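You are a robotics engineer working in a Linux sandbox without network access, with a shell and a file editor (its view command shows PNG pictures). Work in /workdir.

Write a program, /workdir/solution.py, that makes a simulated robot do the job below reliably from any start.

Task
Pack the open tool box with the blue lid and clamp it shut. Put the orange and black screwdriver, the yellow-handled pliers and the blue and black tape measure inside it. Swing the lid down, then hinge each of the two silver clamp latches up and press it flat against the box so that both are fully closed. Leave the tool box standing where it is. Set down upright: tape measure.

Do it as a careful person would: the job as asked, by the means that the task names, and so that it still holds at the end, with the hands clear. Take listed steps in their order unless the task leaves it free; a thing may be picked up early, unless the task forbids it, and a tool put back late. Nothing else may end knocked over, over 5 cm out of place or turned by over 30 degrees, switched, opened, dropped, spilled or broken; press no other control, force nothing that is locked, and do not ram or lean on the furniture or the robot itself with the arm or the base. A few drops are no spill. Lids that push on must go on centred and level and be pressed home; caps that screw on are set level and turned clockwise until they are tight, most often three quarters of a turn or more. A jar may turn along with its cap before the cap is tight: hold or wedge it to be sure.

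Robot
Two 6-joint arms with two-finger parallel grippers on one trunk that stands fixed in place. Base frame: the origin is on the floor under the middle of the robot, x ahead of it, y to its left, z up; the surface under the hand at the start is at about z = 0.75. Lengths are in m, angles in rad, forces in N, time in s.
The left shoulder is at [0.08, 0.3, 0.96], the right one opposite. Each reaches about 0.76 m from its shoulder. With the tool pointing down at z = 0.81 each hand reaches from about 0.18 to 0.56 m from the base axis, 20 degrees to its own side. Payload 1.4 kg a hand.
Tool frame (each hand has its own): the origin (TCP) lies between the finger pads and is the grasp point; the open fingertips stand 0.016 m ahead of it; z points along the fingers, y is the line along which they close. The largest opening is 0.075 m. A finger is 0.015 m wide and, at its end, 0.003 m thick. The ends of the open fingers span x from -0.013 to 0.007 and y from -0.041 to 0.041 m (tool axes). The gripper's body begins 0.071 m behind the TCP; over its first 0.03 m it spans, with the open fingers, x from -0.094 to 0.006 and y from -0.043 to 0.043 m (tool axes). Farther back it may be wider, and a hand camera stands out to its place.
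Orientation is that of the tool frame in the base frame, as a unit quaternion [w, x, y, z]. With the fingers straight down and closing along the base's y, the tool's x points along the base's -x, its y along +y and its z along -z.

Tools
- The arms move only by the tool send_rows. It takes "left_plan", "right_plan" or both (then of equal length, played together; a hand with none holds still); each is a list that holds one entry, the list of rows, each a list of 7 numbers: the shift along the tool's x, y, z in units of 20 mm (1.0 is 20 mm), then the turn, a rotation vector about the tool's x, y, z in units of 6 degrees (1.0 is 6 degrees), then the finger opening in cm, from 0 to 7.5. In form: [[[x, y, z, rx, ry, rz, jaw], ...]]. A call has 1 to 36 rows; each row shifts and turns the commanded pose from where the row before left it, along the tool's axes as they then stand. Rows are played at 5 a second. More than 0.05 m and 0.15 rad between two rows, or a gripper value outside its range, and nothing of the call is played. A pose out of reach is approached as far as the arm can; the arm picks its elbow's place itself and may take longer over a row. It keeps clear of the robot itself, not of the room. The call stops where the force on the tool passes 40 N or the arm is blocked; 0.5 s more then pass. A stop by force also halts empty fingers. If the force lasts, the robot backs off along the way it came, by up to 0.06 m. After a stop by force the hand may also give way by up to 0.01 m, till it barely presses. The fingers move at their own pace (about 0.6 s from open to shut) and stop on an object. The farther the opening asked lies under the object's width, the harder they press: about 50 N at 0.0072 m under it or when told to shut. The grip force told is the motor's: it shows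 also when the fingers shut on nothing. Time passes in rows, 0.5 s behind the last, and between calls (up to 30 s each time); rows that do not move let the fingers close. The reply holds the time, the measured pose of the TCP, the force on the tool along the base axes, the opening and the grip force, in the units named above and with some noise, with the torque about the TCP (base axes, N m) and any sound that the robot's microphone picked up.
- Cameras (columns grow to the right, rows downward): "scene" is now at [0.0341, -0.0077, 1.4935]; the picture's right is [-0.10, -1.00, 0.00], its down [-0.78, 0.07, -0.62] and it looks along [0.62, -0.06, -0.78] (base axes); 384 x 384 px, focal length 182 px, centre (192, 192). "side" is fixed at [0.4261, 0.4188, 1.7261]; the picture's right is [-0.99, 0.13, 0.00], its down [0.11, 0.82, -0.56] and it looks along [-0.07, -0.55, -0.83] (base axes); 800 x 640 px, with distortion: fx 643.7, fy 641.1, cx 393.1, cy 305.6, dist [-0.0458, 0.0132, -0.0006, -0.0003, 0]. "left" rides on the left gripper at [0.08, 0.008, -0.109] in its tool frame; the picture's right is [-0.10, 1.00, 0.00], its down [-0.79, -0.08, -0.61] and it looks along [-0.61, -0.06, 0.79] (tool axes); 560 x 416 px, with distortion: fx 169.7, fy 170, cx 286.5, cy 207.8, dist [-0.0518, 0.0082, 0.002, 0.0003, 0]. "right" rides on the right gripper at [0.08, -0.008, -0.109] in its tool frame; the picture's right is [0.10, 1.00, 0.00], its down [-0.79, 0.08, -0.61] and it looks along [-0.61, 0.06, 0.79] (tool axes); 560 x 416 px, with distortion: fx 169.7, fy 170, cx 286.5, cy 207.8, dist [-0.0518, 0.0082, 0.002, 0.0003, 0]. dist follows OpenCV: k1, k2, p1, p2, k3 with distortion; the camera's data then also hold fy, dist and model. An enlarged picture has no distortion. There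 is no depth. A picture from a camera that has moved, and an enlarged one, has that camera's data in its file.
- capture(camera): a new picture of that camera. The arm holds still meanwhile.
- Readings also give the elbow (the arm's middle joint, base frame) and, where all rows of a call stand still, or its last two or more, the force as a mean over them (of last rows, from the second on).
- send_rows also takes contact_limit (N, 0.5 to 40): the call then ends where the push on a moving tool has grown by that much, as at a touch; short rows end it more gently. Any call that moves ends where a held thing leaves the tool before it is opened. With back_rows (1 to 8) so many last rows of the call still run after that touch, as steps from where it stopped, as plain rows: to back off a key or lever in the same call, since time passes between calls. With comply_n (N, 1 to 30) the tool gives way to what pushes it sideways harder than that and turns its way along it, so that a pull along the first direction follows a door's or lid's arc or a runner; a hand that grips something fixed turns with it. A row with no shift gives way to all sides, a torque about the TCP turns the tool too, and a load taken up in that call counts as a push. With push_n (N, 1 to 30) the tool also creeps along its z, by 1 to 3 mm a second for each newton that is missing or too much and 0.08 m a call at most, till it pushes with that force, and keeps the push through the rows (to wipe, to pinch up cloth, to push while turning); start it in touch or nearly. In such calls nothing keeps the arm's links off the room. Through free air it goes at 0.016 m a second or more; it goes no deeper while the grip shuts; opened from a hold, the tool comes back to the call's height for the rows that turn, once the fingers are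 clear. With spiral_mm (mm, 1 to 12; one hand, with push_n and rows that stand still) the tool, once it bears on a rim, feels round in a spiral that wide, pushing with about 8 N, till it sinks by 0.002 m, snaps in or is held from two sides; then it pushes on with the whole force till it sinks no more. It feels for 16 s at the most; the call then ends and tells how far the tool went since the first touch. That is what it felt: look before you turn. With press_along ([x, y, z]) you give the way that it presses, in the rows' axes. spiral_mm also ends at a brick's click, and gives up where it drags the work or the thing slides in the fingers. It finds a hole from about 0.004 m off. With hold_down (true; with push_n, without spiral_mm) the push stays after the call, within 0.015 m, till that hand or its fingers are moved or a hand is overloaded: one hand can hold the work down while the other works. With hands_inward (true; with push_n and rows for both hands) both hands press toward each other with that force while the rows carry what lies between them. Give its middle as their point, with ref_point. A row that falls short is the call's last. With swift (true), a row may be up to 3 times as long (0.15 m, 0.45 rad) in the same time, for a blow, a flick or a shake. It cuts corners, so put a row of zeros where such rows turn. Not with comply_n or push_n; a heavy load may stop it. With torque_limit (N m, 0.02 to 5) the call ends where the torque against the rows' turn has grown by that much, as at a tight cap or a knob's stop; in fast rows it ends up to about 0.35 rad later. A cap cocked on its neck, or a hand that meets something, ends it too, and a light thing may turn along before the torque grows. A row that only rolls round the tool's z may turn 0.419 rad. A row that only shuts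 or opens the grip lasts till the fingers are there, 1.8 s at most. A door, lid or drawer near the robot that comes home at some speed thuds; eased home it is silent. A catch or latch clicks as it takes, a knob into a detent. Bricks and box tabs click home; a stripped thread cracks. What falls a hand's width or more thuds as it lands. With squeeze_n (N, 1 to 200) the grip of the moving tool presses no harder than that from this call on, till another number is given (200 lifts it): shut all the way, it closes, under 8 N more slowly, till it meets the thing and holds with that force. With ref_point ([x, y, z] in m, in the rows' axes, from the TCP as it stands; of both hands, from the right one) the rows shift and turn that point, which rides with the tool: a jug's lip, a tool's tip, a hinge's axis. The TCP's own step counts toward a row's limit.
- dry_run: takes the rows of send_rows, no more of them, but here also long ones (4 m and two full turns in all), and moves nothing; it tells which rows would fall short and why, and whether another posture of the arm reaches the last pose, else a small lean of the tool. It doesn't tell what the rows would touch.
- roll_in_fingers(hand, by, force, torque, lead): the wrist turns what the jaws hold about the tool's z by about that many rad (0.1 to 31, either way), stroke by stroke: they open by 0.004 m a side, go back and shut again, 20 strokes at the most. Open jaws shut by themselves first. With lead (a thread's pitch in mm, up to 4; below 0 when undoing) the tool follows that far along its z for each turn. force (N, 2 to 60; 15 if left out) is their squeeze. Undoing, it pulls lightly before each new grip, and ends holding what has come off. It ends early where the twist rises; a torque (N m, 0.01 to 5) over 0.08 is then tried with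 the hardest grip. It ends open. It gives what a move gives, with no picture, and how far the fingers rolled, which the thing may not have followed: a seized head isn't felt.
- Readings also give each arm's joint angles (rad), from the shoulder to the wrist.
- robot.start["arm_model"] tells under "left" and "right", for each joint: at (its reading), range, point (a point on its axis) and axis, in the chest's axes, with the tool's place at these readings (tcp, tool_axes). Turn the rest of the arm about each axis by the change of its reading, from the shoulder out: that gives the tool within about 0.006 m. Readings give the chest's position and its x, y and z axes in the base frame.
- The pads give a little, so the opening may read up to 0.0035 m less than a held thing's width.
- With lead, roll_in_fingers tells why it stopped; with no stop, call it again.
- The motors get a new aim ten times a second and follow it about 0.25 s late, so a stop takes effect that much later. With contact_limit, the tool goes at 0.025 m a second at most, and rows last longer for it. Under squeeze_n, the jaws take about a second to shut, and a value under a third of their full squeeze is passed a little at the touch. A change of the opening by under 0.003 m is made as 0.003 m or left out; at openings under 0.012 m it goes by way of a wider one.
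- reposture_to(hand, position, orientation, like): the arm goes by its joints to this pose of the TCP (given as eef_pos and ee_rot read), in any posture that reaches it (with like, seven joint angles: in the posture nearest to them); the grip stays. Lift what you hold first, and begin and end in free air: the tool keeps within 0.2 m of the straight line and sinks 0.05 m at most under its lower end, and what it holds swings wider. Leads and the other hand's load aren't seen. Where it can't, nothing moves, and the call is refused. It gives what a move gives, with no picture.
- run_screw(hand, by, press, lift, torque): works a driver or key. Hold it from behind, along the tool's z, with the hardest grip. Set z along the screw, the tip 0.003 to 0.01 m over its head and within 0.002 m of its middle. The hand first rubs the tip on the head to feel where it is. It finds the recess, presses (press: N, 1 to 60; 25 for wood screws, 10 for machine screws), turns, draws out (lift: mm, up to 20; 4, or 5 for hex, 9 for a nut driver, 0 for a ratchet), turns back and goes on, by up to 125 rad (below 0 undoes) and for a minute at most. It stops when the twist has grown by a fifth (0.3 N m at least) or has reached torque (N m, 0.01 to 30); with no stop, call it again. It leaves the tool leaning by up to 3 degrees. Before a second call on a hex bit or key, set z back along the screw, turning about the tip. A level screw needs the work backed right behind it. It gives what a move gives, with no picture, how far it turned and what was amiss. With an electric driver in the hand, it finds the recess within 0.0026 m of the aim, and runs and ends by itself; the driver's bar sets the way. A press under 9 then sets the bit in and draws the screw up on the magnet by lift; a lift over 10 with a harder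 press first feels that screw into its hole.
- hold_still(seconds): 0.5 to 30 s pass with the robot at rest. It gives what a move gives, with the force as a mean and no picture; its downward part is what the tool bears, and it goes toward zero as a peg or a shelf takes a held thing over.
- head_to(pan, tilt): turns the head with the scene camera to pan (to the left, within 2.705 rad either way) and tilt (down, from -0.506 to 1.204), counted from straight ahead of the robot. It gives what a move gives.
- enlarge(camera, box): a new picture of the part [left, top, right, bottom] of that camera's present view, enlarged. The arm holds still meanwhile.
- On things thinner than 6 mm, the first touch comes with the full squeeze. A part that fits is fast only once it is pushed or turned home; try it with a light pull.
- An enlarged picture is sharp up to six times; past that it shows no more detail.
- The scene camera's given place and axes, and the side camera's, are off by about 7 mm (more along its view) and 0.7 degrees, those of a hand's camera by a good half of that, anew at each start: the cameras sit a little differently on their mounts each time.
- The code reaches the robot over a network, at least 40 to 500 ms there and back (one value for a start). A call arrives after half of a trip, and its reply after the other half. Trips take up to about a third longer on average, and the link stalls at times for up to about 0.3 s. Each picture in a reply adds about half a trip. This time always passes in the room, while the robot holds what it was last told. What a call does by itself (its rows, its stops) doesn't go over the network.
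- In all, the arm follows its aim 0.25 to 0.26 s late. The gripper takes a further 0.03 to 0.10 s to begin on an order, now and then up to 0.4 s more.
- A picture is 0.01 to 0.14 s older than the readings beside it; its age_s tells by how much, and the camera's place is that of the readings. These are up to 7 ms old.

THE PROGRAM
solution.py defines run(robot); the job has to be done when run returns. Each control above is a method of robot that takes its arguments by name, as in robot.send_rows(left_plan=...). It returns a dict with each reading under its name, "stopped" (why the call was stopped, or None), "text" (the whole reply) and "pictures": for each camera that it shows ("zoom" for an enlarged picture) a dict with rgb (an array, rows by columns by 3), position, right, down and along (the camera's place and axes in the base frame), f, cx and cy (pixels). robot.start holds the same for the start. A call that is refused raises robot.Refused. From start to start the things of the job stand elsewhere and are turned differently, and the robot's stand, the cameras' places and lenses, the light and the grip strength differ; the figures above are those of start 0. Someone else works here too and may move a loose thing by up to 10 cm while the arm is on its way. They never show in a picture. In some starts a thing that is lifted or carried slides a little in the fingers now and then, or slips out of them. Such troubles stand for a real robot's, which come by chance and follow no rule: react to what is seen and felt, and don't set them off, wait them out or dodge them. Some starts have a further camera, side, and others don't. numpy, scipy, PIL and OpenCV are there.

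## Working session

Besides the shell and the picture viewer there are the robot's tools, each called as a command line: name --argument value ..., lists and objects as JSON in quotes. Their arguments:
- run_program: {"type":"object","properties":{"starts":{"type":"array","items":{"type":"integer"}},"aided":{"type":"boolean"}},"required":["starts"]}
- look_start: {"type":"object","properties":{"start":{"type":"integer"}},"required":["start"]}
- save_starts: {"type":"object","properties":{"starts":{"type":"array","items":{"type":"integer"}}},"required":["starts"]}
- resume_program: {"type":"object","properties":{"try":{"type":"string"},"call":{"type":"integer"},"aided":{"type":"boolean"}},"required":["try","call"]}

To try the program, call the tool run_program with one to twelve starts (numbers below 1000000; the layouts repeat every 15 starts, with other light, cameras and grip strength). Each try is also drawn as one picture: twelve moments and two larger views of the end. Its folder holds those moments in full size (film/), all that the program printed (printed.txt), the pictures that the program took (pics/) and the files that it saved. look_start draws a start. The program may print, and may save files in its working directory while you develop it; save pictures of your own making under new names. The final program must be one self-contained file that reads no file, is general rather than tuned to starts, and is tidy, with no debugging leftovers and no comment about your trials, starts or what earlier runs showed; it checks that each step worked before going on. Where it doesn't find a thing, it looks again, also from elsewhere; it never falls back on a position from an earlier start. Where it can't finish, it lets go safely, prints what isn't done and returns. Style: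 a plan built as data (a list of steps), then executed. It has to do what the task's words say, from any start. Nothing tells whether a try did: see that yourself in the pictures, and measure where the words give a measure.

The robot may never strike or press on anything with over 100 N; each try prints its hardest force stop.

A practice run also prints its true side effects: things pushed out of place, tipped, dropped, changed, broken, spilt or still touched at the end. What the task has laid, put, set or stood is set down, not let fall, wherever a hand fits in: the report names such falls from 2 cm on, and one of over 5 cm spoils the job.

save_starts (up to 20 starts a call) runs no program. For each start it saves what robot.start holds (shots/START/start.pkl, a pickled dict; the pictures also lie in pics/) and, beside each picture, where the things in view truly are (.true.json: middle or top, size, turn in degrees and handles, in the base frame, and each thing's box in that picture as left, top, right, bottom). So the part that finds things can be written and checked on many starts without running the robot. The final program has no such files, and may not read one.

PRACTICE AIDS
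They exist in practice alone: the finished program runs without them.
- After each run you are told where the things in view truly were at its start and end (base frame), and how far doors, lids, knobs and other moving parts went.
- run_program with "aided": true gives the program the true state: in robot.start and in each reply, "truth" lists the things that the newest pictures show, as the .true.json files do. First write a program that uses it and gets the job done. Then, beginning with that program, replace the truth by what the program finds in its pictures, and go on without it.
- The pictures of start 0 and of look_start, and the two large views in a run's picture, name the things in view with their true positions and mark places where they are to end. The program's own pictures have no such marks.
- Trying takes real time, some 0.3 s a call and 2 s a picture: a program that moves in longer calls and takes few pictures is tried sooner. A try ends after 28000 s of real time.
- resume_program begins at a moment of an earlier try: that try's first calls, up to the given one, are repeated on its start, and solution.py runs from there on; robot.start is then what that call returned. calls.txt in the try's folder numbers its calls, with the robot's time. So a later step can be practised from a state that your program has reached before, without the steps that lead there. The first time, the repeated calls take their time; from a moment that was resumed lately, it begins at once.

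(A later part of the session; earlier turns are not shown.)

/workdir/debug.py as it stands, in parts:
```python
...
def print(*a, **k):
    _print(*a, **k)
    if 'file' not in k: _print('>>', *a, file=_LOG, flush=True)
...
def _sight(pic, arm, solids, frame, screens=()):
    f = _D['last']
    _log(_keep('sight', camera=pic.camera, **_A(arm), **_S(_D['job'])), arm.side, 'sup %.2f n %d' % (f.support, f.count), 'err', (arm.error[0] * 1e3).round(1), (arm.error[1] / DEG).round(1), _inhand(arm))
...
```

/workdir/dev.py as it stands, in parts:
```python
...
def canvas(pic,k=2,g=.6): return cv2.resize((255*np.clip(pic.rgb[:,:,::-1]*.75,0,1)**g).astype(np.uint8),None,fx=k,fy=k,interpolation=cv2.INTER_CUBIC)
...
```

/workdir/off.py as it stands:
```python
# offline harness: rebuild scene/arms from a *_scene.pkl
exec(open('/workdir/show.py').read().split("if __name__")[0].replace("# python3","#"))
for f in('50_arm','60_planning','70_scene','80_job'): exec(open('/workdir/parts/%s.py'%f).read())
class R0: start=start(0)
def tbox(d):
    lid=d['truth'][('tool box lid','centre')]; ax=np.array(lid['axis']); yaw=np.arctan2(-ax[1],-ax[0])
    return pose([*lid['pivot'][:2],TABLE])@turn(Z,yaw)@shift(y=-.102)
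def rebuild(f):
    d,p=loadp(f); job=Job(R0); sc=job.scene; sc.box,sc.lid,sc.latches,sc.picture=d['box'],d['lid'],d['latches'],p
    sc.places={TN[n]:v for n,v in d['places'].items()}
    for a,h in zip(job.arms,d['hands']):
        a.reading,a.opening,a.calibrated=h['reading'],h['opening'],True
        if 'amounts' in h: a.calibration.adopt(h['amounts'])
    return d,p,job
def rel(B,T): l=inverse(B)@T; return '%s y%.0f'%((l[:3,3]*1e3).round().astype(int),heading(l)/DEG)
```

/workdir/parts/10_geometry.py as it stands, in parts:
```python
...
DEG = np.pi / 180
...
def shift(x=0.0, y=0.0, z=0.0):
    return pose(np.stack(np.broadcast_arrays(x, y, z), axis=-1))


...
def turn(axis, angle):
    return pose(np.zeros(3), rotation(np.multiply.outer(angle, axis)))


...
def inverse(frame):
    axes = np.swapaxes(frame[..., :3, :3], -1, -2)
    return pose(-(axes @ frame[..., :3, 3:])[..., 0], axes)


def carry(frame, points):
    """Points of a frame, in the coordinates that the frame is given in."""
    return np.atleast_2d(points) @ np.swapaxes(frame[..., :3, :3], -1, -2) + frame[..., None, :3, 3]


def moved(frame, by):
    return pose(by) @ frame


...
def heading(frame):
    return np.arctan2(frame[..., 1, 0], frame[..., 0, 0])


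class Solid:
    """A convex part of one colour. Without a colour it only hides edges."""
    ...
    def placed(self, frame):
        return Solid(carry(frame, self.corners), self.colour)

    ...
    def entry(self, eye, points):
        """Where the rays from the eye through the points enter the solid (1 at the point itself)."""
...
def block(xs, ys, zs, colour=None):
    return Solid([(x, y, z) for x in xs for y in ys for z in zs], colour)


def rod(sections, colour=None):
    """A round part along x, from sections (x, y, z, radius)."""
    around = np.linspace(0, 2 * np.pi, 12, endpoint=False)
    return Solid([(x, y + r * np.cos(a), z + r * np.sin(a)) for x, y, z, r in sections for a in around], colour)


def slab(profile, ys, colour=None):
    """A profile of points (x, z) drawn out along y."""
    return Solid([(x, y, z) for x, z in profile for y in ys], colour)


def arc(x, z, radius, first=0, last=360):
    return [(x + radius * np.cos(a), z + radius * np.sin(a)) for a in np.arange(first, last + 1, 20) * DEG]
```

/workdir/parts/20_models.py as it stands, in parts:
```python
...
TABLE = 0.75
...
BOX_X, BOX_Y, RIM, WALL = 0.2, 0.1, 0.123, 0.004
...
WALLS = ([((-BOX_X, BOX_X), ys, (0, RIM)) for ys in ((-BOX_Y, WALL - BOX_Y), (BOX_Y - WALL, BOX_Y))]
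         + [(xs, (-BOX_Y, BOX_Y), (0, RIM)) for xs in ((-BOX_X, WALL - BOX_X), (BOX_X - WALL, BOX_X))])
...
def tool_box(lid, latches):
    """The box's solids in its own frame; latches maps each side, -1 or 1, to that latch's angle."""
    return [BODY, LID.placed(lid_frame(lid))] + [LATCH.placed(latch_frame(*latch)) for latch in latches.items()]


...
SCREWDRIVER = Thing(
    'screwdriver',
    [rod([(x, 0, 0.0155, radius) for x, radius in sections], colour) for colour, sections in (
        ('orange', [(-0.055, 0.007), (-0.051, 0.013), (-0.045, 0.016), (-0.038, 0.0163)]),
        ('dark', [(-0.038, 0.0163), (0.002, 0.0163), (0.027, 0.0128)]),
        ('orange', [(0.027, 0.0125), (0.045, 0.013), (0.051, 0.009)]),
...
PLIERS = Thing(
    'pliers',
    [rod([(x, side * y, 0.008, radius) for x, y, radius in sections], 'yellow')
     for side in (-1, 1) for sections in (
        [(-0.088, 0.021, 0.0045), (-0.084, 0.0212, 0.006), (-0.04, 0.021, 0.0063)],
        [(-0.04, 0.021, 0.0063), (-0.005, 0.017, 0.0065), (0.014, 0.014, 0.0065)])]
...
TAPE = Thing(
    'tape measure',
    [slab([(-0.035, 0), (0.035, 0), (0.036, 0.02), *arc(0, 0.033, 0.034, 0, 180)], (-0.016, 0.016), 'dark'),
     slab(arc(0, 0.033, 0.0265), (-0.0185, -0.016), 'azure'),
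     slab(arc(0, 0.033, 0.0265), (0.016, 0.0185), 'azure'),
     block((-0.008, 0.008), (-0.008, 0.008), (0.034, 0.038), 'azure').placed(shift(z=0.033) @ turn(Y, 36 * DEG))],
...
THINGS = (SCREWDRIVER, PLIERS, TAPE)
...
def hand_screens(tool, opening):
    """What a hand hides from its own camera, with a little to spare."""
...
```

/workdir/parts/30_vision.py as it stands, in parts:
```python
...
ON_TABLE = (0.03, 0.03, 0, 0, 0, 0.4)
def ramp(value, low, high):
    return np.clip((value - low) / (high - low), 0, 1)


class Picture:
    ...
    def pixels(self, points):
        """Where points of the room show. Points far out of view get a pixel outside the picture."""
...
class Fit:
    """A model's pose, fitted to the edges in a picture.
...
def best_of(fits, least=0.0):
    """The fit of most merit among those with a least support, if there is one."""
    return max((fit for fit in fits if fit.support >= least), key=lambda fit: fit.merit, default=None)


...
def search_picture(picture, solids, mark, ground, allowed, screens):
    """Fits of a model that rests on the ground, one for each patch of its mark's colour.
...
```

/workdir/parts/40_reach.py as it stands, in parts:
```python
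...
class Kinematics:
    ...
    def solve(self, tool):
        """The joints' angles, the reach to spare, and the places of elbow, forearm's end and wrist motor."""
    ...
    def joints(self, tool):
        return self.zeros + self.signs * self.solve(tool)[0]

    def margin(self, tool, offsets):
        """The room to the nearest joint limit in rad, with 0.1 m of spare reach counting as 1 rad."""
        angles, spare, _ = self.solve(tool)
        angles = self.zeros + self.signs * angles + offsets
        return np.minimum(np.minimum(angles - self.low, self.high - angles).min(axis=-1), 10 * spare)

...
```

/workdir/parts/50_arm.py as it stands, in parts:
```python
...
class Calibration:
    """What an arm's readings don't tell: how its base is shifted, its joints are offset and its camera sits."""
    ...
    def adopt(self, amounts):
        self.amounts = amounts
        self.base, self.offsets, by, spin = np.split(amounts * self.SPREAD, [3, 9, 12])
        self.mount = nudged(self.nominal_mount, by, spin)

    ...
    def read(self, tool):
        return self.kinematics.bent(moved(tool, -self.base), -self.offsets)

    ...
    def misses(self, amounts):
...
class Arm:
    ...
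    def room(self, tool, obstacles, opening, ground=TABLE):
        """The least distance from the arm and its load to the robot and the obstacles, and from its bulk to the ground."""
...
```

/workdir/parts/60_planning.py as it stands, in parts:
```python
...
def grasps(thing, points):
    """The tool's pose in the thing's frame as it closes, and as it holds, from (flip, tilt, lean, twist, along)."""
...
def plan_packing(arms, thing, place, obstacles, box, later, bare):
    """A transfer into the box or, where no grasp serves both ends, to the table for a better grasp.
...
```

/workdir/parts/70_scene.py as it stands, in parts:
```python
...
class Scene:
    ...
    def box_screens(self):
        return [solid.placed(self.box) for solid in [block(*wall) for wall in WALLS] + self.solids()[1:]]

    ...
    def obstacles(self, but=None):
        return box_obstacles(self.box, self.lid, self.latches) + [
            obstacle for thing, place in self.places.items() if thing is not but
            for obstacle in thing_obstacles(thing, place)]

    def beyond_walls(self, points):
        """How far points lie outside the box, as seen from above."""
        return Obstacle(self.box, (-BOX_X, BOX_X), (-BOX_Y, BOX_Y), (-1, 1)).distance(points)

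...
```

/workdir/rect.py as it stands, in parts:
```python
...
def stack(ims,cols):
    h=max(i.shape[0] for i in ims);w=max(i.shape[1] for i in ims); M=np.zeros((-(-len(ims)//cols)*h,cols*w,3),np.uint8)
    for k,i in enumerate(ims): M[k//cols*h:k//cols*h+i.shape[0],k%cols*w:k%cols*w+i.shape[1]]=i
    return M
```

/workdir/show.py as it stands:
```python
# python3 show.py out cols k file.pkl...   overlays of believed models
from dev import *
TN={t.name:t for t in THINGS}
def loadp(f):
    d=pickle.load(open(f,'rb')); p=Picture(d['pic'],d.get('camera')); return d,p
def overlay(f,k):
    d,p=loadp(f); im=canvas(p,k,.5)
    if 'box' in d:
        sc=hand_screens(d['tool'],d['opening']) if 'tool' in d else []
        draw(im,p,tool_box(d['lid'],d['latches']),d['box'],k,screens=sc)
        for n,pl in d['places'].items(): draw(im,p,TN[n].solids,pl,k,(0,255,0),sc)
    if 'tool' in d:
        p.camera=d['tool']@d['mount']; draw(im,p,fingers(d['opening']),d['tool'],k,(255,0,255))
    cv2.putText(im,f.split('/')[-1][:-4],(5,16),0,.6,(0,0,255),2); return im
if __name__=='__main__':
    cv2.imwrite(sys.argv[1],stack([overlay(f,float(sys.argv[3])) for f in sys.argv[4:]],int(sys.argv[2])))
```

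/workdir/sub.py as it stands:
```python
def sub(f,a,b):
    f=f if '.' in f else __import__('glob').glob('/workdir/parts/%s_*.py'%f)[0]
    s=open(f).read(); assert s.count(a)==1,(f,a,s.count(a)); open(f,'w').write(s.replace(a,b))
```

```bash
cd /workdir; cat > t5.py <<'E'
from off import *
ims=[]
for f in sorted(glob.glob('runs/019_start*/003_scene.pkl'))+['runs/018_start1/003_scene.pkl']:
    d,p,job=rebuild(f); sc=job.scene
    lg=np.log(p.rgb+.06); r,g,b=np.moveaxis(lg,2,0); hue=np.arctan2(g-b,r-g)/DEG; sat=np.hypot(r-g,g-b)
    out=f[5:15]
    for nm,loc,rad in(('scr',(-.231,-.15,.015),28),('sw',(.18,-.36,.03),14),('pl',(-.231,.23,.008),25),('tape',(-.231,0,.033),18),('lid',(0,.14,.22),30)):
        c=p.pixels(carry(sc.box,loc))[0].astype(int); w=np.s_[max(c[1]-rad,0):c[1]+rad,max(c[0]-rad,0):c[0]+rad]
        m=sat[w]>.28
        if m.sum()>3: out+=' | %s hue %s sat %.2f'%(nm,np.percentile(hue[w][m]%360,[10,50,90]).round(),np.median(sat[w][m]))
    print(out)
for f in ['runs/019_start2/003_scene.pkl','runs/019_start0/003_scene.pkl','runs/018_start1/046_scene.pkl']:
    d,p,job=rebuild(f); sc=job.scene
    g=sc.box@(shift(-.2305,0) if '003' in f else shift(-.074,-.033,.004))@turn(Z,-np.pi/2)
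    fit=Fit(p,TAPE.solids,g,ON_TABLE,sc.box_screens(),reach=.01); im=canvas(p,9,.5); raw=im.copy()
    ok=(np.abs(fit.misses(fit.pose))<1.5)&(fit.clarity>.3)
    for q,o in zip((p.pixels(carry(fit.pose,fit.points))+.5)*9-.5,ok): cv2.circle(im,tuple(q.astype(int)),2,(0,255,0) if o else (0,0,255),-1)
    c=(p.pixels(carry(g,[0,0,.035]))[0]*9).astype(int); ims+= [i[c[1]-230:c[1]+230,c[0]-230:c[0]+230] for i in (im,raw)]; print(fit.support)
cv2.imwrite('v/a.png',stack(ims[::2]+ims[1::2],3))
E
python3 t5.py
```

```text
019_start0 | scr hue [32. 37. 40.] sat 0.50 | sw hue [  2.   6. 351.] sat 0.86 | pl hue [76. 79. 81.] sat 0.59 | tape hue [239. 244. 249.] sat 0.36 | lid hue [215. 220. 226.] sat 0.44
019_start2 | scr hue [32. 36. 40.] sat 0.48 | sw hue [  2.   5. 356.] sat 0.86 | pl hue [77. 80. 81.] sat 0.56 | tape hue [240. 246. 248.] sat 0.35 | lid hue [217. 219. 221.] sat 0.45
019_start3 | scr hue [32. 36. 39.] sat 0.48 | sw hue [  2.   5. 357.] sat 0.83 | pl hue [76. 80. 81.] sat 0.58 | tape hue [241. 244. 250.] sat 0.34 | lid hue [216. 219. 224.] sat 0.44
019_start5 | scr hue [31. 36. 39.] sat 0.48 | sw hue [  1.   4. 358.] sat 0.57 | pl hue [77. 80. 81.] sat 0.57 | tape hue [241. 246. 250.] sat 0.35 | lid hue [216. 220. 223.] sat 0.45
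019_start6 | scr hue [31. 35. 38.] sat 0.48 | sw hue [  3.   6. 357.] sat 0.83 | pl hue [76. 79. 81.] sat 0.55 | tape hue [239. 244. 250.] sat 0.34 | lid hue [215. 219. 223.] sat 0.44
019_start7 | scr hue [32. 36. 39.] sat 0.50 | sw hue [ 3.  7. 12.] sat 0.86 | pl hue [77. 80. 81.] sat 0.60 | tape hue [240. 244. 249.] sat 0.35 | lid hue [216. 219. 222.] sat 0.45
018_start1 | scr hue [32. 36. 39.] sat 0.47 | sw hue [  2.   6. 357.] sat 0.85 | pl hue [76. 79. 81.] sat 0.56 | tape hue [242. 246. 251.] sat 0.35 | lid hue [219. 220. 223.] sat 0.43
0.49473684210526314
0.574468085106383
0.4810126582278481
```

View /workdir/v/a.png

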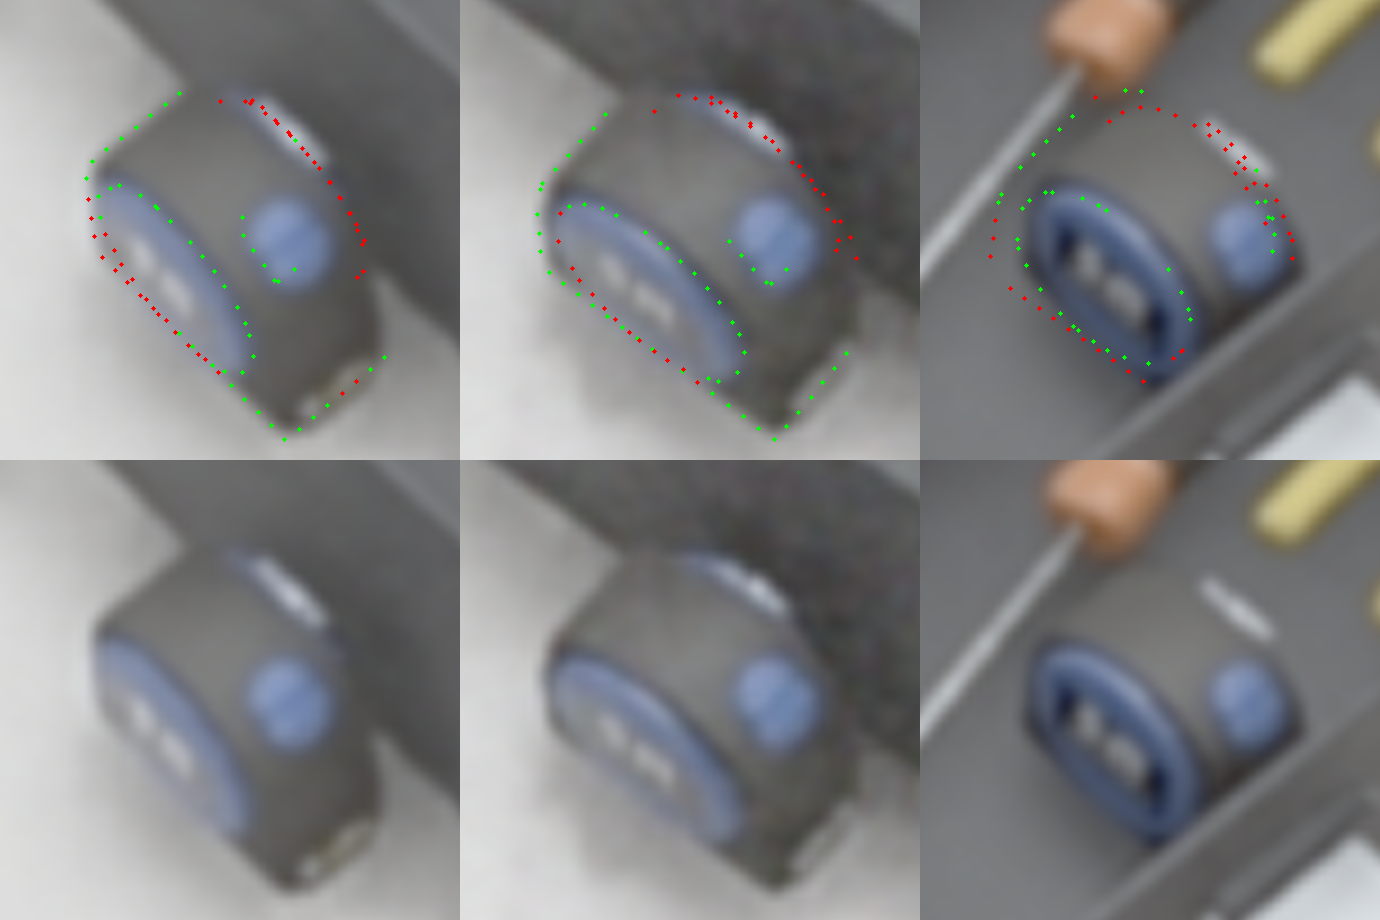

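```bash
cd /workdir; cat > t5.py <<'E'
from off import *
fs=sorted(glob.glob('runs/01[89]_start*/*_learn.pkl')+glob.glob('runs/01[89]_start*/*_sight.pkl'))
res={k:[] for k in('scr','pl','tape','lid')}
for f in fs:
    d,p=loadp(f)
    lg=np.log(p.rgb+.06); r,g,b=np.moveaxis(lg,2,0); hue=np.arctan2(g-b,r-g)/DEG%360; sat=np.hypot(r-g,g-b)
    sc=hand_screens(d['tool'],d['opening']); bs=[s.placed(d['box']) for s in [block(*w) for w in WALLS]+tool_box(d['lid'],d['latches'])[1:]]
    for nm,th,col in(('scr',SCREWDRIVER,'orange'),('pl',PLIERS,'yellow'),('tape',TAPE,'azure'),('lid',None,'blue')):
        if th and th.name not in d['places']: continue
        m=np.zeros(hue.shape,np.uint8)
        for s in (th.solids if th else tool_box(d['lid'],d['latches'])):
            if s.colour!=col: continue
            P=carry(d['places'][th.name] if th else d['box'],s.corners); q=p.pixels(P)
            if (q<-5000).any() or (th and min(x.entry(p.eye,P.mean(0)[None])[0] for x in sc+bs)<1): continue
            cv2.fillConvexPoly(m,cv2.convexHull(q.astype(np.int32)),1)
        m=(m>0)&(sat>.2)
        if m.sum()>30: res[nm].append([*np.percentile(hue[m],[20,50,80]),np.median(sat[m])])
for k,v in res.items(): print(k,len(v)); print(np.percentile(v,[2,10,50,90,98],axis=0).round(2).T)
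E
python3 t5.py
```

```text
scr 96
[[30.33 31.61 33.83 36.45 39.58]
 [33.3  34.96 37.54 40.21 44.75]
 [35.67 37.91 40.3  43.37 48.35]
 [ 0.38  0.47  0.54  0.62  0.74]]
pl 81
[[ 75.4   76.36  77.77  78.99  79.35]
 [ 77.35  78.4   79.51  80.38  80.72]
 [ 78.6   79.49  80.49  81.34 145.13]
 [  0.37   0.47   0.6    0.7    0.73]]
tape 77
[[238.63 240.64 242.54 244.14 244.9 ]
 [241.65 243.43 245.35 246.71 247.55]
 [243.74 246.03 248.65 250.11 251.59]
 [  0.28   0.31   0.35   0.41   0.47]]
lid 116
[[215.76 216.68 218.67 220.89 222.06]
 [219.48 219.75 221.14 222.75 224.14]
 [221.92 222.67 224.32 226.55 227.94]
 [  0.31   0.34   0.4    0.46   0.48]]
```

```bash
cd /workdir; python3 - <<'E'
from sub import sub
sub('30','''        plain, reddish = (1 - bluish) * (1 - warm), ramp(red - green, 0.2, 0.35)
        self.maps = {'blue': bluish,
                     'azure': bluish * ramp(2 * (blue - green) - (green - red), 0.15, 0.35),
                     'yellow': warm * (1 - reddish),
                     'orange': warm * reddish * ramp(green - blue, 0.05, 0.2),
''','''        plain, hue = (1 - bluish) * (1 - warm), np.arctan2(green - blue, red - green) / DEG
        self.maps = {'blue': bluish,
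                     'azure': bluish * ramp(np.abs(hue + 110), 22, 12),
                     'yellow': warm * ramp(np.abs(hue - 80), 22, 14),
                     'orange': warm * ramp(np.abs(hue - 39), 20, 13),
''')
sub('30','''    points = points[allowed(points)]
''','''    points = points[allowed(points) & in_sight(picture.eye, points, screens)]
''')
sub('30','''        for screen in screens:
            seen &= screen.entry(picture.eye, carry(frame, points)) > 1
''','''        seen &= in_sight(picture.eye, carry(frame, points), screens)
''')
sub('30','''def visible_outline(''','''def in_sight(eye, points, screens):
    seen = np.ones(len(points), bool)
    for screen in screens:
        seen &= screen.entry(eye, points) > 1
    return seen


def visible_outline(''')
E
cat > t6.py <<'E'
from off import *
data=[]
for f in sorted(glob.glob('runs/01[89]_start*/*_scene.pkl')+glob.glob('runs/01[89]_start*/*_learn.pkl')+glob.glob('runs/01[89]_start*/*_sight.pkl')):
    d,p=loadp(f); t=d['truth'].get(('tape measure','centre'))
    if 'tape measure' not in d['places']: continue
    B=tbox(d); l=carry(inverse(B),t['centre'])[0]; inbox=abs(l[0])<.2 and abs(l[1])<.1
    if l[2]>.04: continue
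    g=d['box']@shift(l[0],l[1],.004*inbox)@turn(Z,t['yaw']*DEG-heading(B))
    sc=[s.placed(d['box']) for s in [block(*w) for w in WALLS]+tool_box(d['lid'],d['latches'])[1:]]+(hand_screens(d['tool'],d['opening']) if 'tool' in d else [])
    if 'scene' in f and not inbox and '003' not in f: continue
    if inbox and d['lid']<1: continue
    fit=Fit(p,TAPE.solids,g,ON_TABLE,sc,reach=.008)
    if fit.count>40 and fit.support>.3 and (np.linalg.norm(p.eye-g[:3,3])<.25 or 'scene' in f): data.append((f,p,g,sc))
print(len(data))
def model(w,bev,R,r,dy,ang,bx,by,bh,zc):
    prof=lambda e:[(-.035+e,0),(.035-e,0),(.036-e,.02),*arc(0,zc,R-e,0,180)]
    body=Solid([(x,s*y,z) for e,y in((0,w-bev),(bev,w)) for x,z in prof(e) for s in(-1,1)],'dark')
    return [body]+[slab(arc(0,zc,r),(s*w,s*(w+dy)),'azure') for s in(-1,1)]+[slab(arc(0,0,1),(0,bh),'azure').__class__([(bx*x,by*y,R+z) for x,y in arc(0,0,1) for z in(0,bh)],'azure').placed(shift(z=zc)@turn(Y,ang))]
def score(P,show=False):
    m=model(*P); fits=[Fit(p,m,g,[.004,.004,0,0,0,.05],sc,reach=.004) for f,p,g,sc in data]
    if show: print([ '%s %.2f'%(f[7:9]+f[14]+f[16:21],x.support) for (f,*_),x in zip(data,fits)])
    return np.mean([x.support for x in fits])
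P=np.array([.016,.003,.034,.0265,.001,36*DEG,.009,.009,.004,.033]); step=np.array([1,1.5,1,1,.8,3*DEG*1e3,1,1,1,1])*1e-3
best=score(P,True); print(best)
for it in range(3):
    for k in range(len(P)):
        for s in(1,-1):
            while True:
                Q=P.copy(); Q[k]+=s*step[k]
                if Q[k]<=1e-4: break
                v=score(Q)
                if v>best+.001: P,best=Q,v
                else: break
    print(P.round(4),best); step*=.7
score(P,True)
E
export OMP_NUM_THREADS=1; time python3 t6.py
```

```text
13
['8_1003_s 0.61', '8_1042_s 0.40', '8_1043_s 0.53', '8_1046_s 0.47', '9_2003_s 0.52', '9_3003_s 0.53', '9_3037_s 0.50', '9_3038_s 0.44', '9_3041_s 0.31', '9_6003_s 0.60', '9_6022_s 0.78', '9_6023_s 0.00', '9_7003_s 0.57']
0.4819722350881569
[0.015  0.0015 0.037  0.0265 0.0002 0.6283 0.009  0.008  0.004  0.033 ] 0.5911159020397425
[0.015  0.0015 0.037  0.0258 0.0002 0.665  0.009  0.008  0.004  0.033 ] 0.6105655960121947
[0.015  0.0015 0.037  0.0258 0.0002 0.665  0.009  0.008  0.004  0.033 ] 0.6105655960121947
['8_1003_s 0.67', '8_1042_s 0.53', '8_1043_s 0.70', '8_1046_s 0.50', '9_2003_s 0.59', '9_3003_s 0.60', '9_3037_s 0.51', '9_3038_s 0.53', '9_3041_s 0.41', '9_6003_s 0.68', '9_6022_s 0.65', '9_6023_s 0.97', '9_7003_s 0.60']
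real	0m33.374s
user	0m32.832s
sys	0m0.313s
```

```bash
cd /workdir; cat > t7.py <<'E'
src=open('t6.py').read().split("P=np.array")[0]; exec(src)
m=model(.015,.0015,.037,.0258,.0002,.665,.009,.008,.004,.033); ims=[]
for f,p,g,sc in data:
    if f[7:9]+f[14]+f[16:19] not in('8_1042','8_1043','9_3037','9_3038','9_3041','9_6022'): continue
    fit=Fit(p,m,g,[.004,.004,0,0,0,.05],sc,reach=.004); dist=np.linalg.norm(p.eye-g[:3,3]); k=min(9,round(3600*dist/p.focal[0]))
    im=canvas(p,k,.5); ok=(np.abs(fit.misses(fit.pose))<max(1.5,.0015/dist*p.focal[0]))&(fit.clarity>.3)
    for q,o in zip((p.pixels(carry(fit.pose,fit.points))+.5)*k-.5,ok): cv2.circle(im,tuple(q.astype(int)),2,(0,255,0) if o else (0,0,255),-1)
    c=(p.pixels(carry(g,[0,0,.035]))[0]*k).astype(int); im=cv2.copyMakeBorder(im,230,230,230,230,0); ims.append(im[c[1]:c[1]+460,c[0]:c[0]+460]); print(f,fit.support,rel(g,fit.pose))
cv2.imwrite('v/a.png',stack(ims,3))
E
python3 t7.py
```

```text
13
runs/018_start1/042_sight.pkl 0.5087719298245614 [ 0 -1  0] y-0
runs/018_start1/043_sight.pkl 0.6875 [ 0 -1  0] y-0
runs/019_start3/037_sight.pkl 0.5229357798165137 [ 1 -1  0] y-1
runs/019_start3/038_sight.pkl 0.5321100917431193 [ 1 -1  0] y-1
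runs/019_start3/041_scene.pkl 0.4 [-2 -1  0] y0
runs/019_start6/022_sight.pkl 0.575 [0 0 0] y1
```

View /workdir/v/a.png

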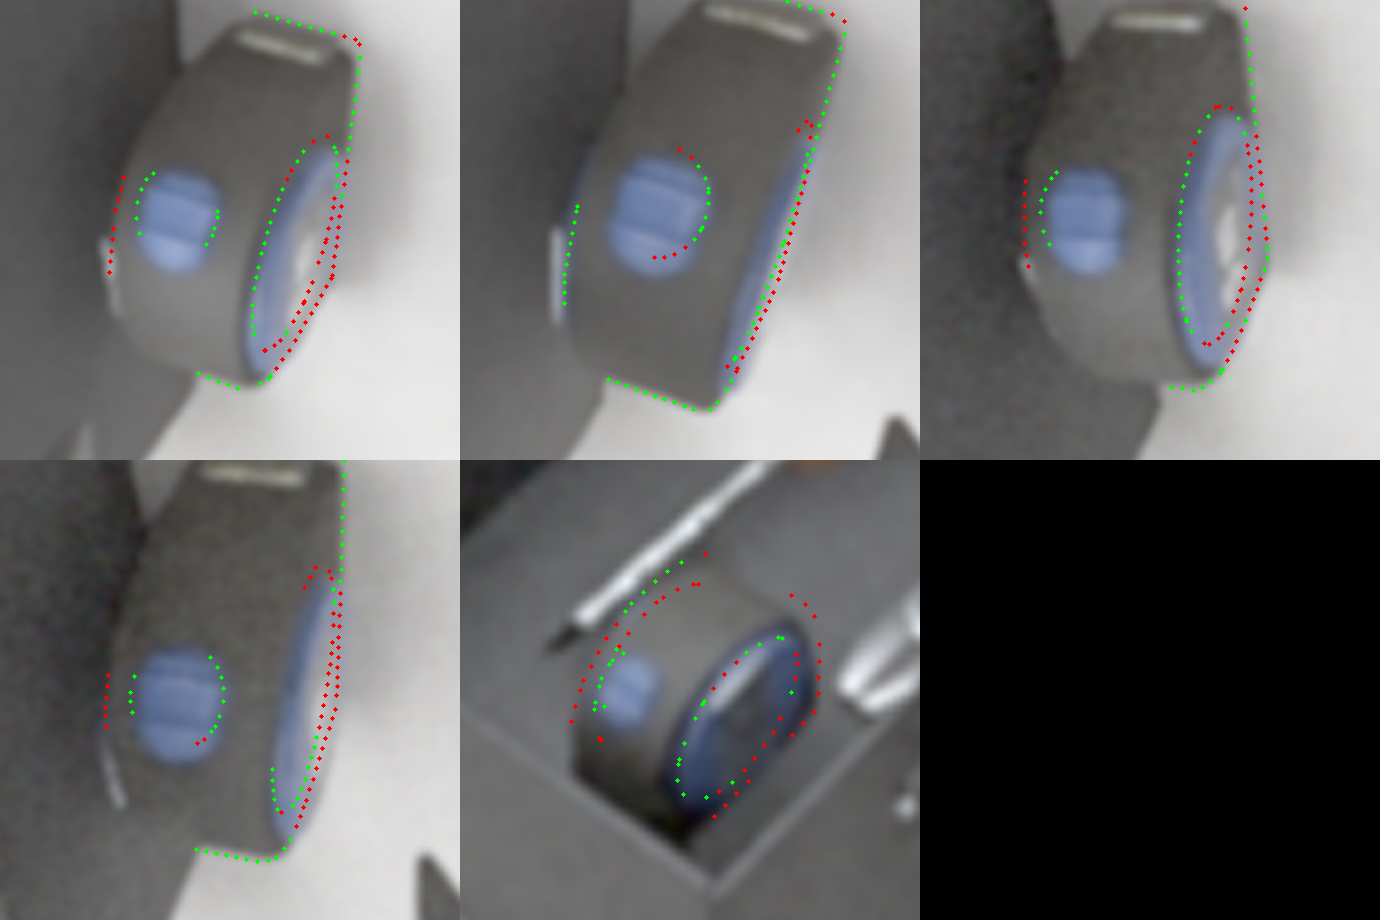

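```bash
cd /workdir; python3 - <<'E'
from sub import sub
sub('30','''        for other in solids:
            if other is not solid:
                seen &= other.entry(eye, beyond) > (1e9 if other.colour in (solid.colour, None) else 0.97)
''','''        entries = np.array([np.full(len(points), 1e9) if other is solid else other.entry(eye, beyond) for other in solids])
        alike = np.array([other is not solid and other.colour in (solid.colour, None) for other in solids])
        seen &= (entries.min(axis=0) > 0.97) & ~alike[entries.argmin(axis=0)]
''')
sub('20','''    [slab([(-0.035, 0), (0.035, 0), (0.036, 0.02), *arc(0, 0.033, 0.034, 0, 180)], (-0.016, 0.016), 'dark'),
     slab(arc(0, 0.033, 0.0265), (-0.0185, -0.016), 'azure'),
     slab(arc(0, 0.033, 0.0265), (0.016, 0.0185), 'azure'),
     block((-0.008, 0.008), (-0.008, 0.008), (0.034, 0.038), 'azure').placed(shift(z=0.033) @ turn(Y, 36 * DEG))],
''','''    [slab([(-0.033, 0), (0.035, 0), (0.036, 0.02), *arc(0, 0.033, 0.035, 0, 180)], (-0.0145, 0.0145), 'dark'),
     slab(arc(0, 0.033, 0.0265), (-0.0155, -0.0145), 'azure'),
     slab(arc(0, 0.033, 0.0265), (0.0145, 0.0155), 'azure'),
     rod([(0.035, 0, 0, 0.0095), (0.039, 0, 0, 0.008)], 'azure').placed(shift(z=0.033) @ turn(Y, -54 * DEG))],
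''')
sub('40',"(-0.07, 0.18), (-0.42","(-0.07, 0.17), (-0.42")
sub('30','''    """The fit of most merit among those with a least support, if there is one."""
    return max((fit for fit in fits if fit.support >= least), key=lambda fit: fit.merit, default=None)
''','''    """The fit of most merit among those with a least merit, if there is one."""
    return max((fit for fit in fits if fit.merit >= least), key=lambda fit: fit.merit, default=None)
''')
sub('70',"within_reach, screens), least=0.4)","within_reach, screens), least=4.5)")
sub('70','''        fit = best_of((fit for ground, allowed in grounds for fit in search_picture(
            picture, thing.solids, thing.mark, ground, allowed, self.box_screens() + screens)), least=0.4)
        if fit:
''','''        screens = self.box_screens() + screens
        fit = best_of((fit for ground, allowed in grounds
                       for fit in search_picture(picture, thing.solids, thing.mark, ground, allowed, screens)), least=2.5)
        expected = self.places.pop(thing, None)
        if fit and expected is not None:
            fit = best_of([Fit(picture, thing.solids, expected, ON_TABLE, screens)], least=0.85 * fit.merit) or fit
        if fit:
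''')
sub('80',"                self.scene.places.pop(thing, None)\n","")
E
cat > t5.py <<'E'
from off import *
for f in [sorted(glob.glob('runs/019_start%d/*_scene.pkl'%s))[-1] for s in (0,2,5,6,7)]+['runs/019_start3/041_scene.pkl','runs/018_start1/046_scene.pkl']:
    d,p,job=rebuild(f); sc=job.scene; o=f[5:15]
    for th in THINGS:
        fits=[x for g,al in ((TABLE+WALL,lambda q:sc.beyond_walls(q)<0),(TABLE,lambda q:np.abs(sc.beyond_walls(q)-.16)<.17)) for x in search_picture(p,th.solids,th.mark,g,al,sc.box_screens())]
        o+=str([('%.2f %.1f '%(x.support,x.merit))+rel(sc.box,x.pose) for x in fits])
    print(o)
f=sorted(glob.glob('runs/019_start5/*_scene.pkl'))[-1]; d,p,job=rebuild(f); sc=job.scene
job.arms[0].calibration.adopt(np.r_[0,8e-3,0,np.array([.5,-.4,.2,-4.2,.7,.2])*DEG,np.zeros(6)]/Calibration.SPREAD)
job.arms[1].calibration.adopt(np.r_[-3e-3,-4e-3,9e-3,np.array([-.1,.3,.8,-5.7,-1,4.5])*DEG,np.zeros(6)]/Calibration.SPREAD)
old=plan_transfer
def plan_transfer(arm,flip,thing,place,*a):
    T=old(arm,flip,thing,place,*a); print('   ',arm.side,round(flip),place is not None,'rating %.2f cost %.2f'%(T.rating,T.cost),'z',T.grasp[:3,2].round(2),rel(sc.box,T.rest),'pickmargin %.2f'%(arm.margin(place@T.grasp) if place is not None else 9),'relmargin %.2f'%arm.margin(T.release)); return T
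T=plan_packing(job.arms,PLIERS,sc.places[PLIERS],sc.obstacles(PLIERS),sc.box,[TAPE],sc.bare); print(T.rating)
E
python3 t5.py
```

```text
019_start0['0.57 4.1 [-19  36   4] y-0']['0.93 8.6 [-230  193    0] y-88']['0.69 6.9 [-232   -2    0] y-90']
019_start2['0.58 4.3 [10 22  4] y2']['0.95 8.3 [-231  198    0] y-89']['0.59 5.9 [-233   -1    0] y-90']
019_start5['0.60 4.3 [71 64  4] y1']['0.93 8.3 [-230  194    0] y-89']['0.70 6.8 [-232   -2    0] y-91']
019_start6['0.63 4.6 [33 38  4] y-4']['0.92 8.5 [-229  195    0] y-89']['0.70 7.0 [-232   -2    0] y-90']
019_start7['0.53 3.8 [-13  61   4] y-0']['0.94 8.2 [-229  195    0] y-89']['0.63 6.2 [-232   -1    0] y-89']
019_start3['0.72 4.9 [29 34  4] y179']['0.82 5.4 [ 74 -34   4] y7']['0.48 4.4 [-116  -17    4] y-81']
018_start1['0.72 4.9 [10 40  4] y-166']['1.00 9.0 [ 93 -16   4] y5']['0.49 4.6 [-78 -32   4] y101']
-0.12490958447973988
```

```bash
cd /workdir; sed -i '2,7d' t5.py; sed -i 's/^T=plan_packing/import off; off.plan_transfer=plan_transfer\nT=plan_packing/' t5.py; python3 t5.py; grep -h PLAN runs/019_start{3,5}/log.txt
```

```text
    left 0 True rating -0.62 cost 10.32 z [-0.44 -0.15 -0.88] [-45  -9   4] y139 pickmargin -0.16 relmargin -0.10
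    left 3 True rating -0.74 cost 11.18 z [-0.68 -0.18 -0.71] [-86  17   4] y155 pickmargin -0.13 relmargin 0.23
    right 0 True rating -2.67 cost 17.72 z [-0.48 -0.07 -0.88] [  6 -22   4] y176 pickmargin -0.67 relmargin 0.15
    right 3 True rating -1.78 cost 10.56 z [-0.71  0.02 -0.71] [21 -8  4] y-173 pickmargin -0.44 relmargin 0.34
    left 0 False rating -0.37 cost 7.07 z [-0.51 -0.03 -0.86] [-193  100    4] y144 pickmargin 9.00 relmargin 0.11
    left 3 False rating -0.13 cost 5.82 z [-0.71 -0.05 -0.71] [-33 -10   4] y148 pickmargin 9.00 relmargin 0.00
    right 0 False rating 1.05 cost 0.42 z [-0.48 -0.01 -0.87] [  3 -15   4] y170 pickmargin 9.00 relmargin 0.27
    right 3 False rating 1.13 cost 0.43 z [-0.71  0.04 -0.71] [15 -9  4] y-175 pickmargin 9.00 relmargin 0.29
    left 0 True rating -0.50 cost 3.85 z [ 0.11  0.06 -0.99] [-256 -232    0] y-55 pickmargin -0.13 relmargin 0.61
    left 3 True rating -0.12 cost 2.61 z [-0.28  0.09 -0.95] [-255 -204    0] y135 pickmargin -0.03 relmargin 0.87
    right 0 True rating -2.62 cost 16.69 z [-0.42 -0.03 -0.91] [ -51 -276    0] y-60 pickmargin -0.66 relmargin 0.58
    right 3 True rating -1.71 cost 10.13 z [-0.71  0.05 -0.71] [-250 -192    0] y-49 pickmargin -0.43 relmargin 0.60
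-0.12490958447973988
[48 140s] PLAN screwdriver left rating 1.25 z [-0.7   0.06 -0.71] y [-0.15 -0.99  0.07] rest [21 28  4] y171
[81 197s] PLAN pliers left rating 0.13 z [-0.22  0.08 -0.97] y [-0.06 -1.   -0.07] rest [-239 -257    0] y150
[116 251s] PLAN pliers left rating 0.41 z [-0.7   0.09 -0.71] y [-0.13 -0.99  0.  ] rest [  1 -40   4] y175
[150 305s] PLAN tape measure left rating 0.89 z [-0.37  0.32 -0.87] y [-0.   -0.94 -0.34] rest [-126  -14    4] y-178
[46 135s] PLAN screwdriver right rating 1.23 z [-0.68 -0.13 -0.72] y [ 0.06 -0.99  0.12] rest [65 45  4] y180
[80 193s] PLAN pliers left rating -0.03 z [-0.29  0.12 -0.95] y [-0.17 -0.98 -0.07] rest [-251 -186    0] y129
[81 193s] PLAN pliers left rating -0.12 z [-0.26  0.11 -0.96] y [-0.14 -0.99 -0.07] rest [-260 -232    0] y152
[82 193s] PLAN pliers left rating -0.10 z [-0.27  0.1  -0.96] y [-0.13 -0.99 -0.07] rest [-207 -219    0] y-96
[83 193s] PLAN pliers left rating -0.14 z [-0.29  0.08 -0.95] y [-0.07 -1.   -0.07] rest [-255 -201    0] y174
[84 193s] PLAN pliers left rating -0.09 z [-0.28  0.11 -0.96] y [-0.16 -0.99 -0.07] rest [-260 -238    0] y146
[85 193s] PLAN pliers left rating -0.09 z [-0.27  0.1  -0.96] y [-0.13 -0.99 -0.07] rest [-241 -244    0] y99
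```

```bash
cd /workdir; cat > t6.py <<'E'
from off import *
f=sorted(glob.glob('runs/019_start5/*_scene.pkl'))[-1]; d,p,job=rebuild(f); sc=job.scene; a=job.arms[0]
a.calibration.adopt(np.r_[0,8e-3,0,np.array([.5,-.4,.2,-4.2,.7,.2])*DEG,np.zeros(6)]/Calibration.SPREAD)
print(a.kinematics.low,a.kinematics.high,a.kinematics.upper,a.kinematics.fore,a.kinematics.link)
for flip in(0,np.pi):
  for lean in (4,15):
    for tilt in(-30,0,15,30,45):
        g=sc.places[PLIERS]@grasps(PLIERS,np.array([[flip,tilt*DEG,lean*DEG,0,0]]))[0]
        T=moved(g,-a.calibration.base)
        print(round(flip),lean,tilt,g[0,:3,2].round(2),a.kinematics.joints(T)[0].round(2),'spare %.3f room %.3f'%(a.kinematics.solve(T)[1][0],a.room(g,sc.obstacles(PLIERS),.07)[0]))
E
python3 t6.py
```

```text
[-2.5831 -1.5359  0.0349 -1.5359  0.0349 -2.0595] [3.0194 2.0595 3.0543 1.5359 3.1067 2.0595] 0.26403583090179256 0.25222468158370226 0.07396846321410266
0 4 -30 [-0.3  -0.4  -0.86] [ 0.14  1.49  0.24  1.68  1.11 -2.27] spare -0.073 room -0.004
0 4 0 [ 0.05 -0.05 -1.  ] [ 0.29  1.4   0.39  1.28  1.54 -2.04] spare 0.001 room -0.034
0 4 15 [ 0.23  0.14 -0.96] [ 0.37  1.18  0.9   0.89  1.79 -1.97] spare 0.028 room -0.061
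0 4 30 [ 0.39  0.32 -0.86] [ 0.44  1.15  1.09  0.66  2.05 -1.92] spare 0.046 room -0.025
0 4 45 [ 0.52  0.48 -0.71] [ 0.5   1.19  1.18  0.46  2.31 -1.92] spare 0.056 room -0.028
0 15 -30 [-0.18 -0.52 -0.84] [ 0.11  1.48  0.24  1.57  1.01 -2.34] spare -0.036 room -0.001
0 15 0 [ 0.19 -0.18 -0.97] [ 0.26  1.06  1.08  0.77  1.45 -2.05] spare 0.045 room -0.026
0 15 15 [ 0.36  0.02 -0.93] [ 0.35  0.99  1.3   0.51  1.71 -1.97] spare 0.070 room -0.034
0 15 30 [ 0.51  0.21 -0.84] [ 0.43  1.    1.4   0.32  1.98 -1.92] spare 0.085 room -0.019
0 15 45 [ 0.62  0.39 -0.68] [ 0.49  1.08  1.42  0.15  2.26 -1.9 ] spare 0.087 room -0.027
3 4 -30 [-0.3  -0.4  -0.86] [0.05 1.57 0.24 1.65 1.14 0.77] spare -0.123 room 0.013
3 4 0 [ 0.05 -0.05 -1.  ] [0.16 1.48 0.24 1.36 1.53 0.97] spare -0.044 room 0.006
3 4 15 [ 0.23  0.14 -0.96] [0.23 1.47 0.24 1.24 1.76 1.03] spare -0.008 room -0.000
3 4 30 [ 0.39  0.32 -0.86] [0.31 1.18 0.84 0.81 2.01 1.07] spare 0.023 room -0.050
3 4 45 [ 0.52  0.48 -0.71] [0.39 1.09 1.11 0.53 2.27 1.08] spare 0.049 room -0.046
3 15 -30 [-0.18 -0.52 -0.84] [0.02 1.56 0.24 1.54 1.02 0.7 ] spare -0.095 room 0.020
3 15 0 [ 0.19 -0.18 -0.97] [0.12 1.48 0.24 1.21 1.42 0.95] spare -0.004 room 0.032
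3 15 15 [ 0.36  0.02 -0.93] [0.19 1.1  0.98 0.7  1.66 1.02] spare 0.035 room 0.005
3 15 30 [ 0.51  0.21 -0.84] [0.28 0.98 1.27 0.42 1.92 1.07] spare 0.067 room -0.023
3 15 45 [ 0.62  0.39 -0.68] [0.36 0.95 1.43 0.19 2.19 1.09] spare 0.089 room -0.028
```

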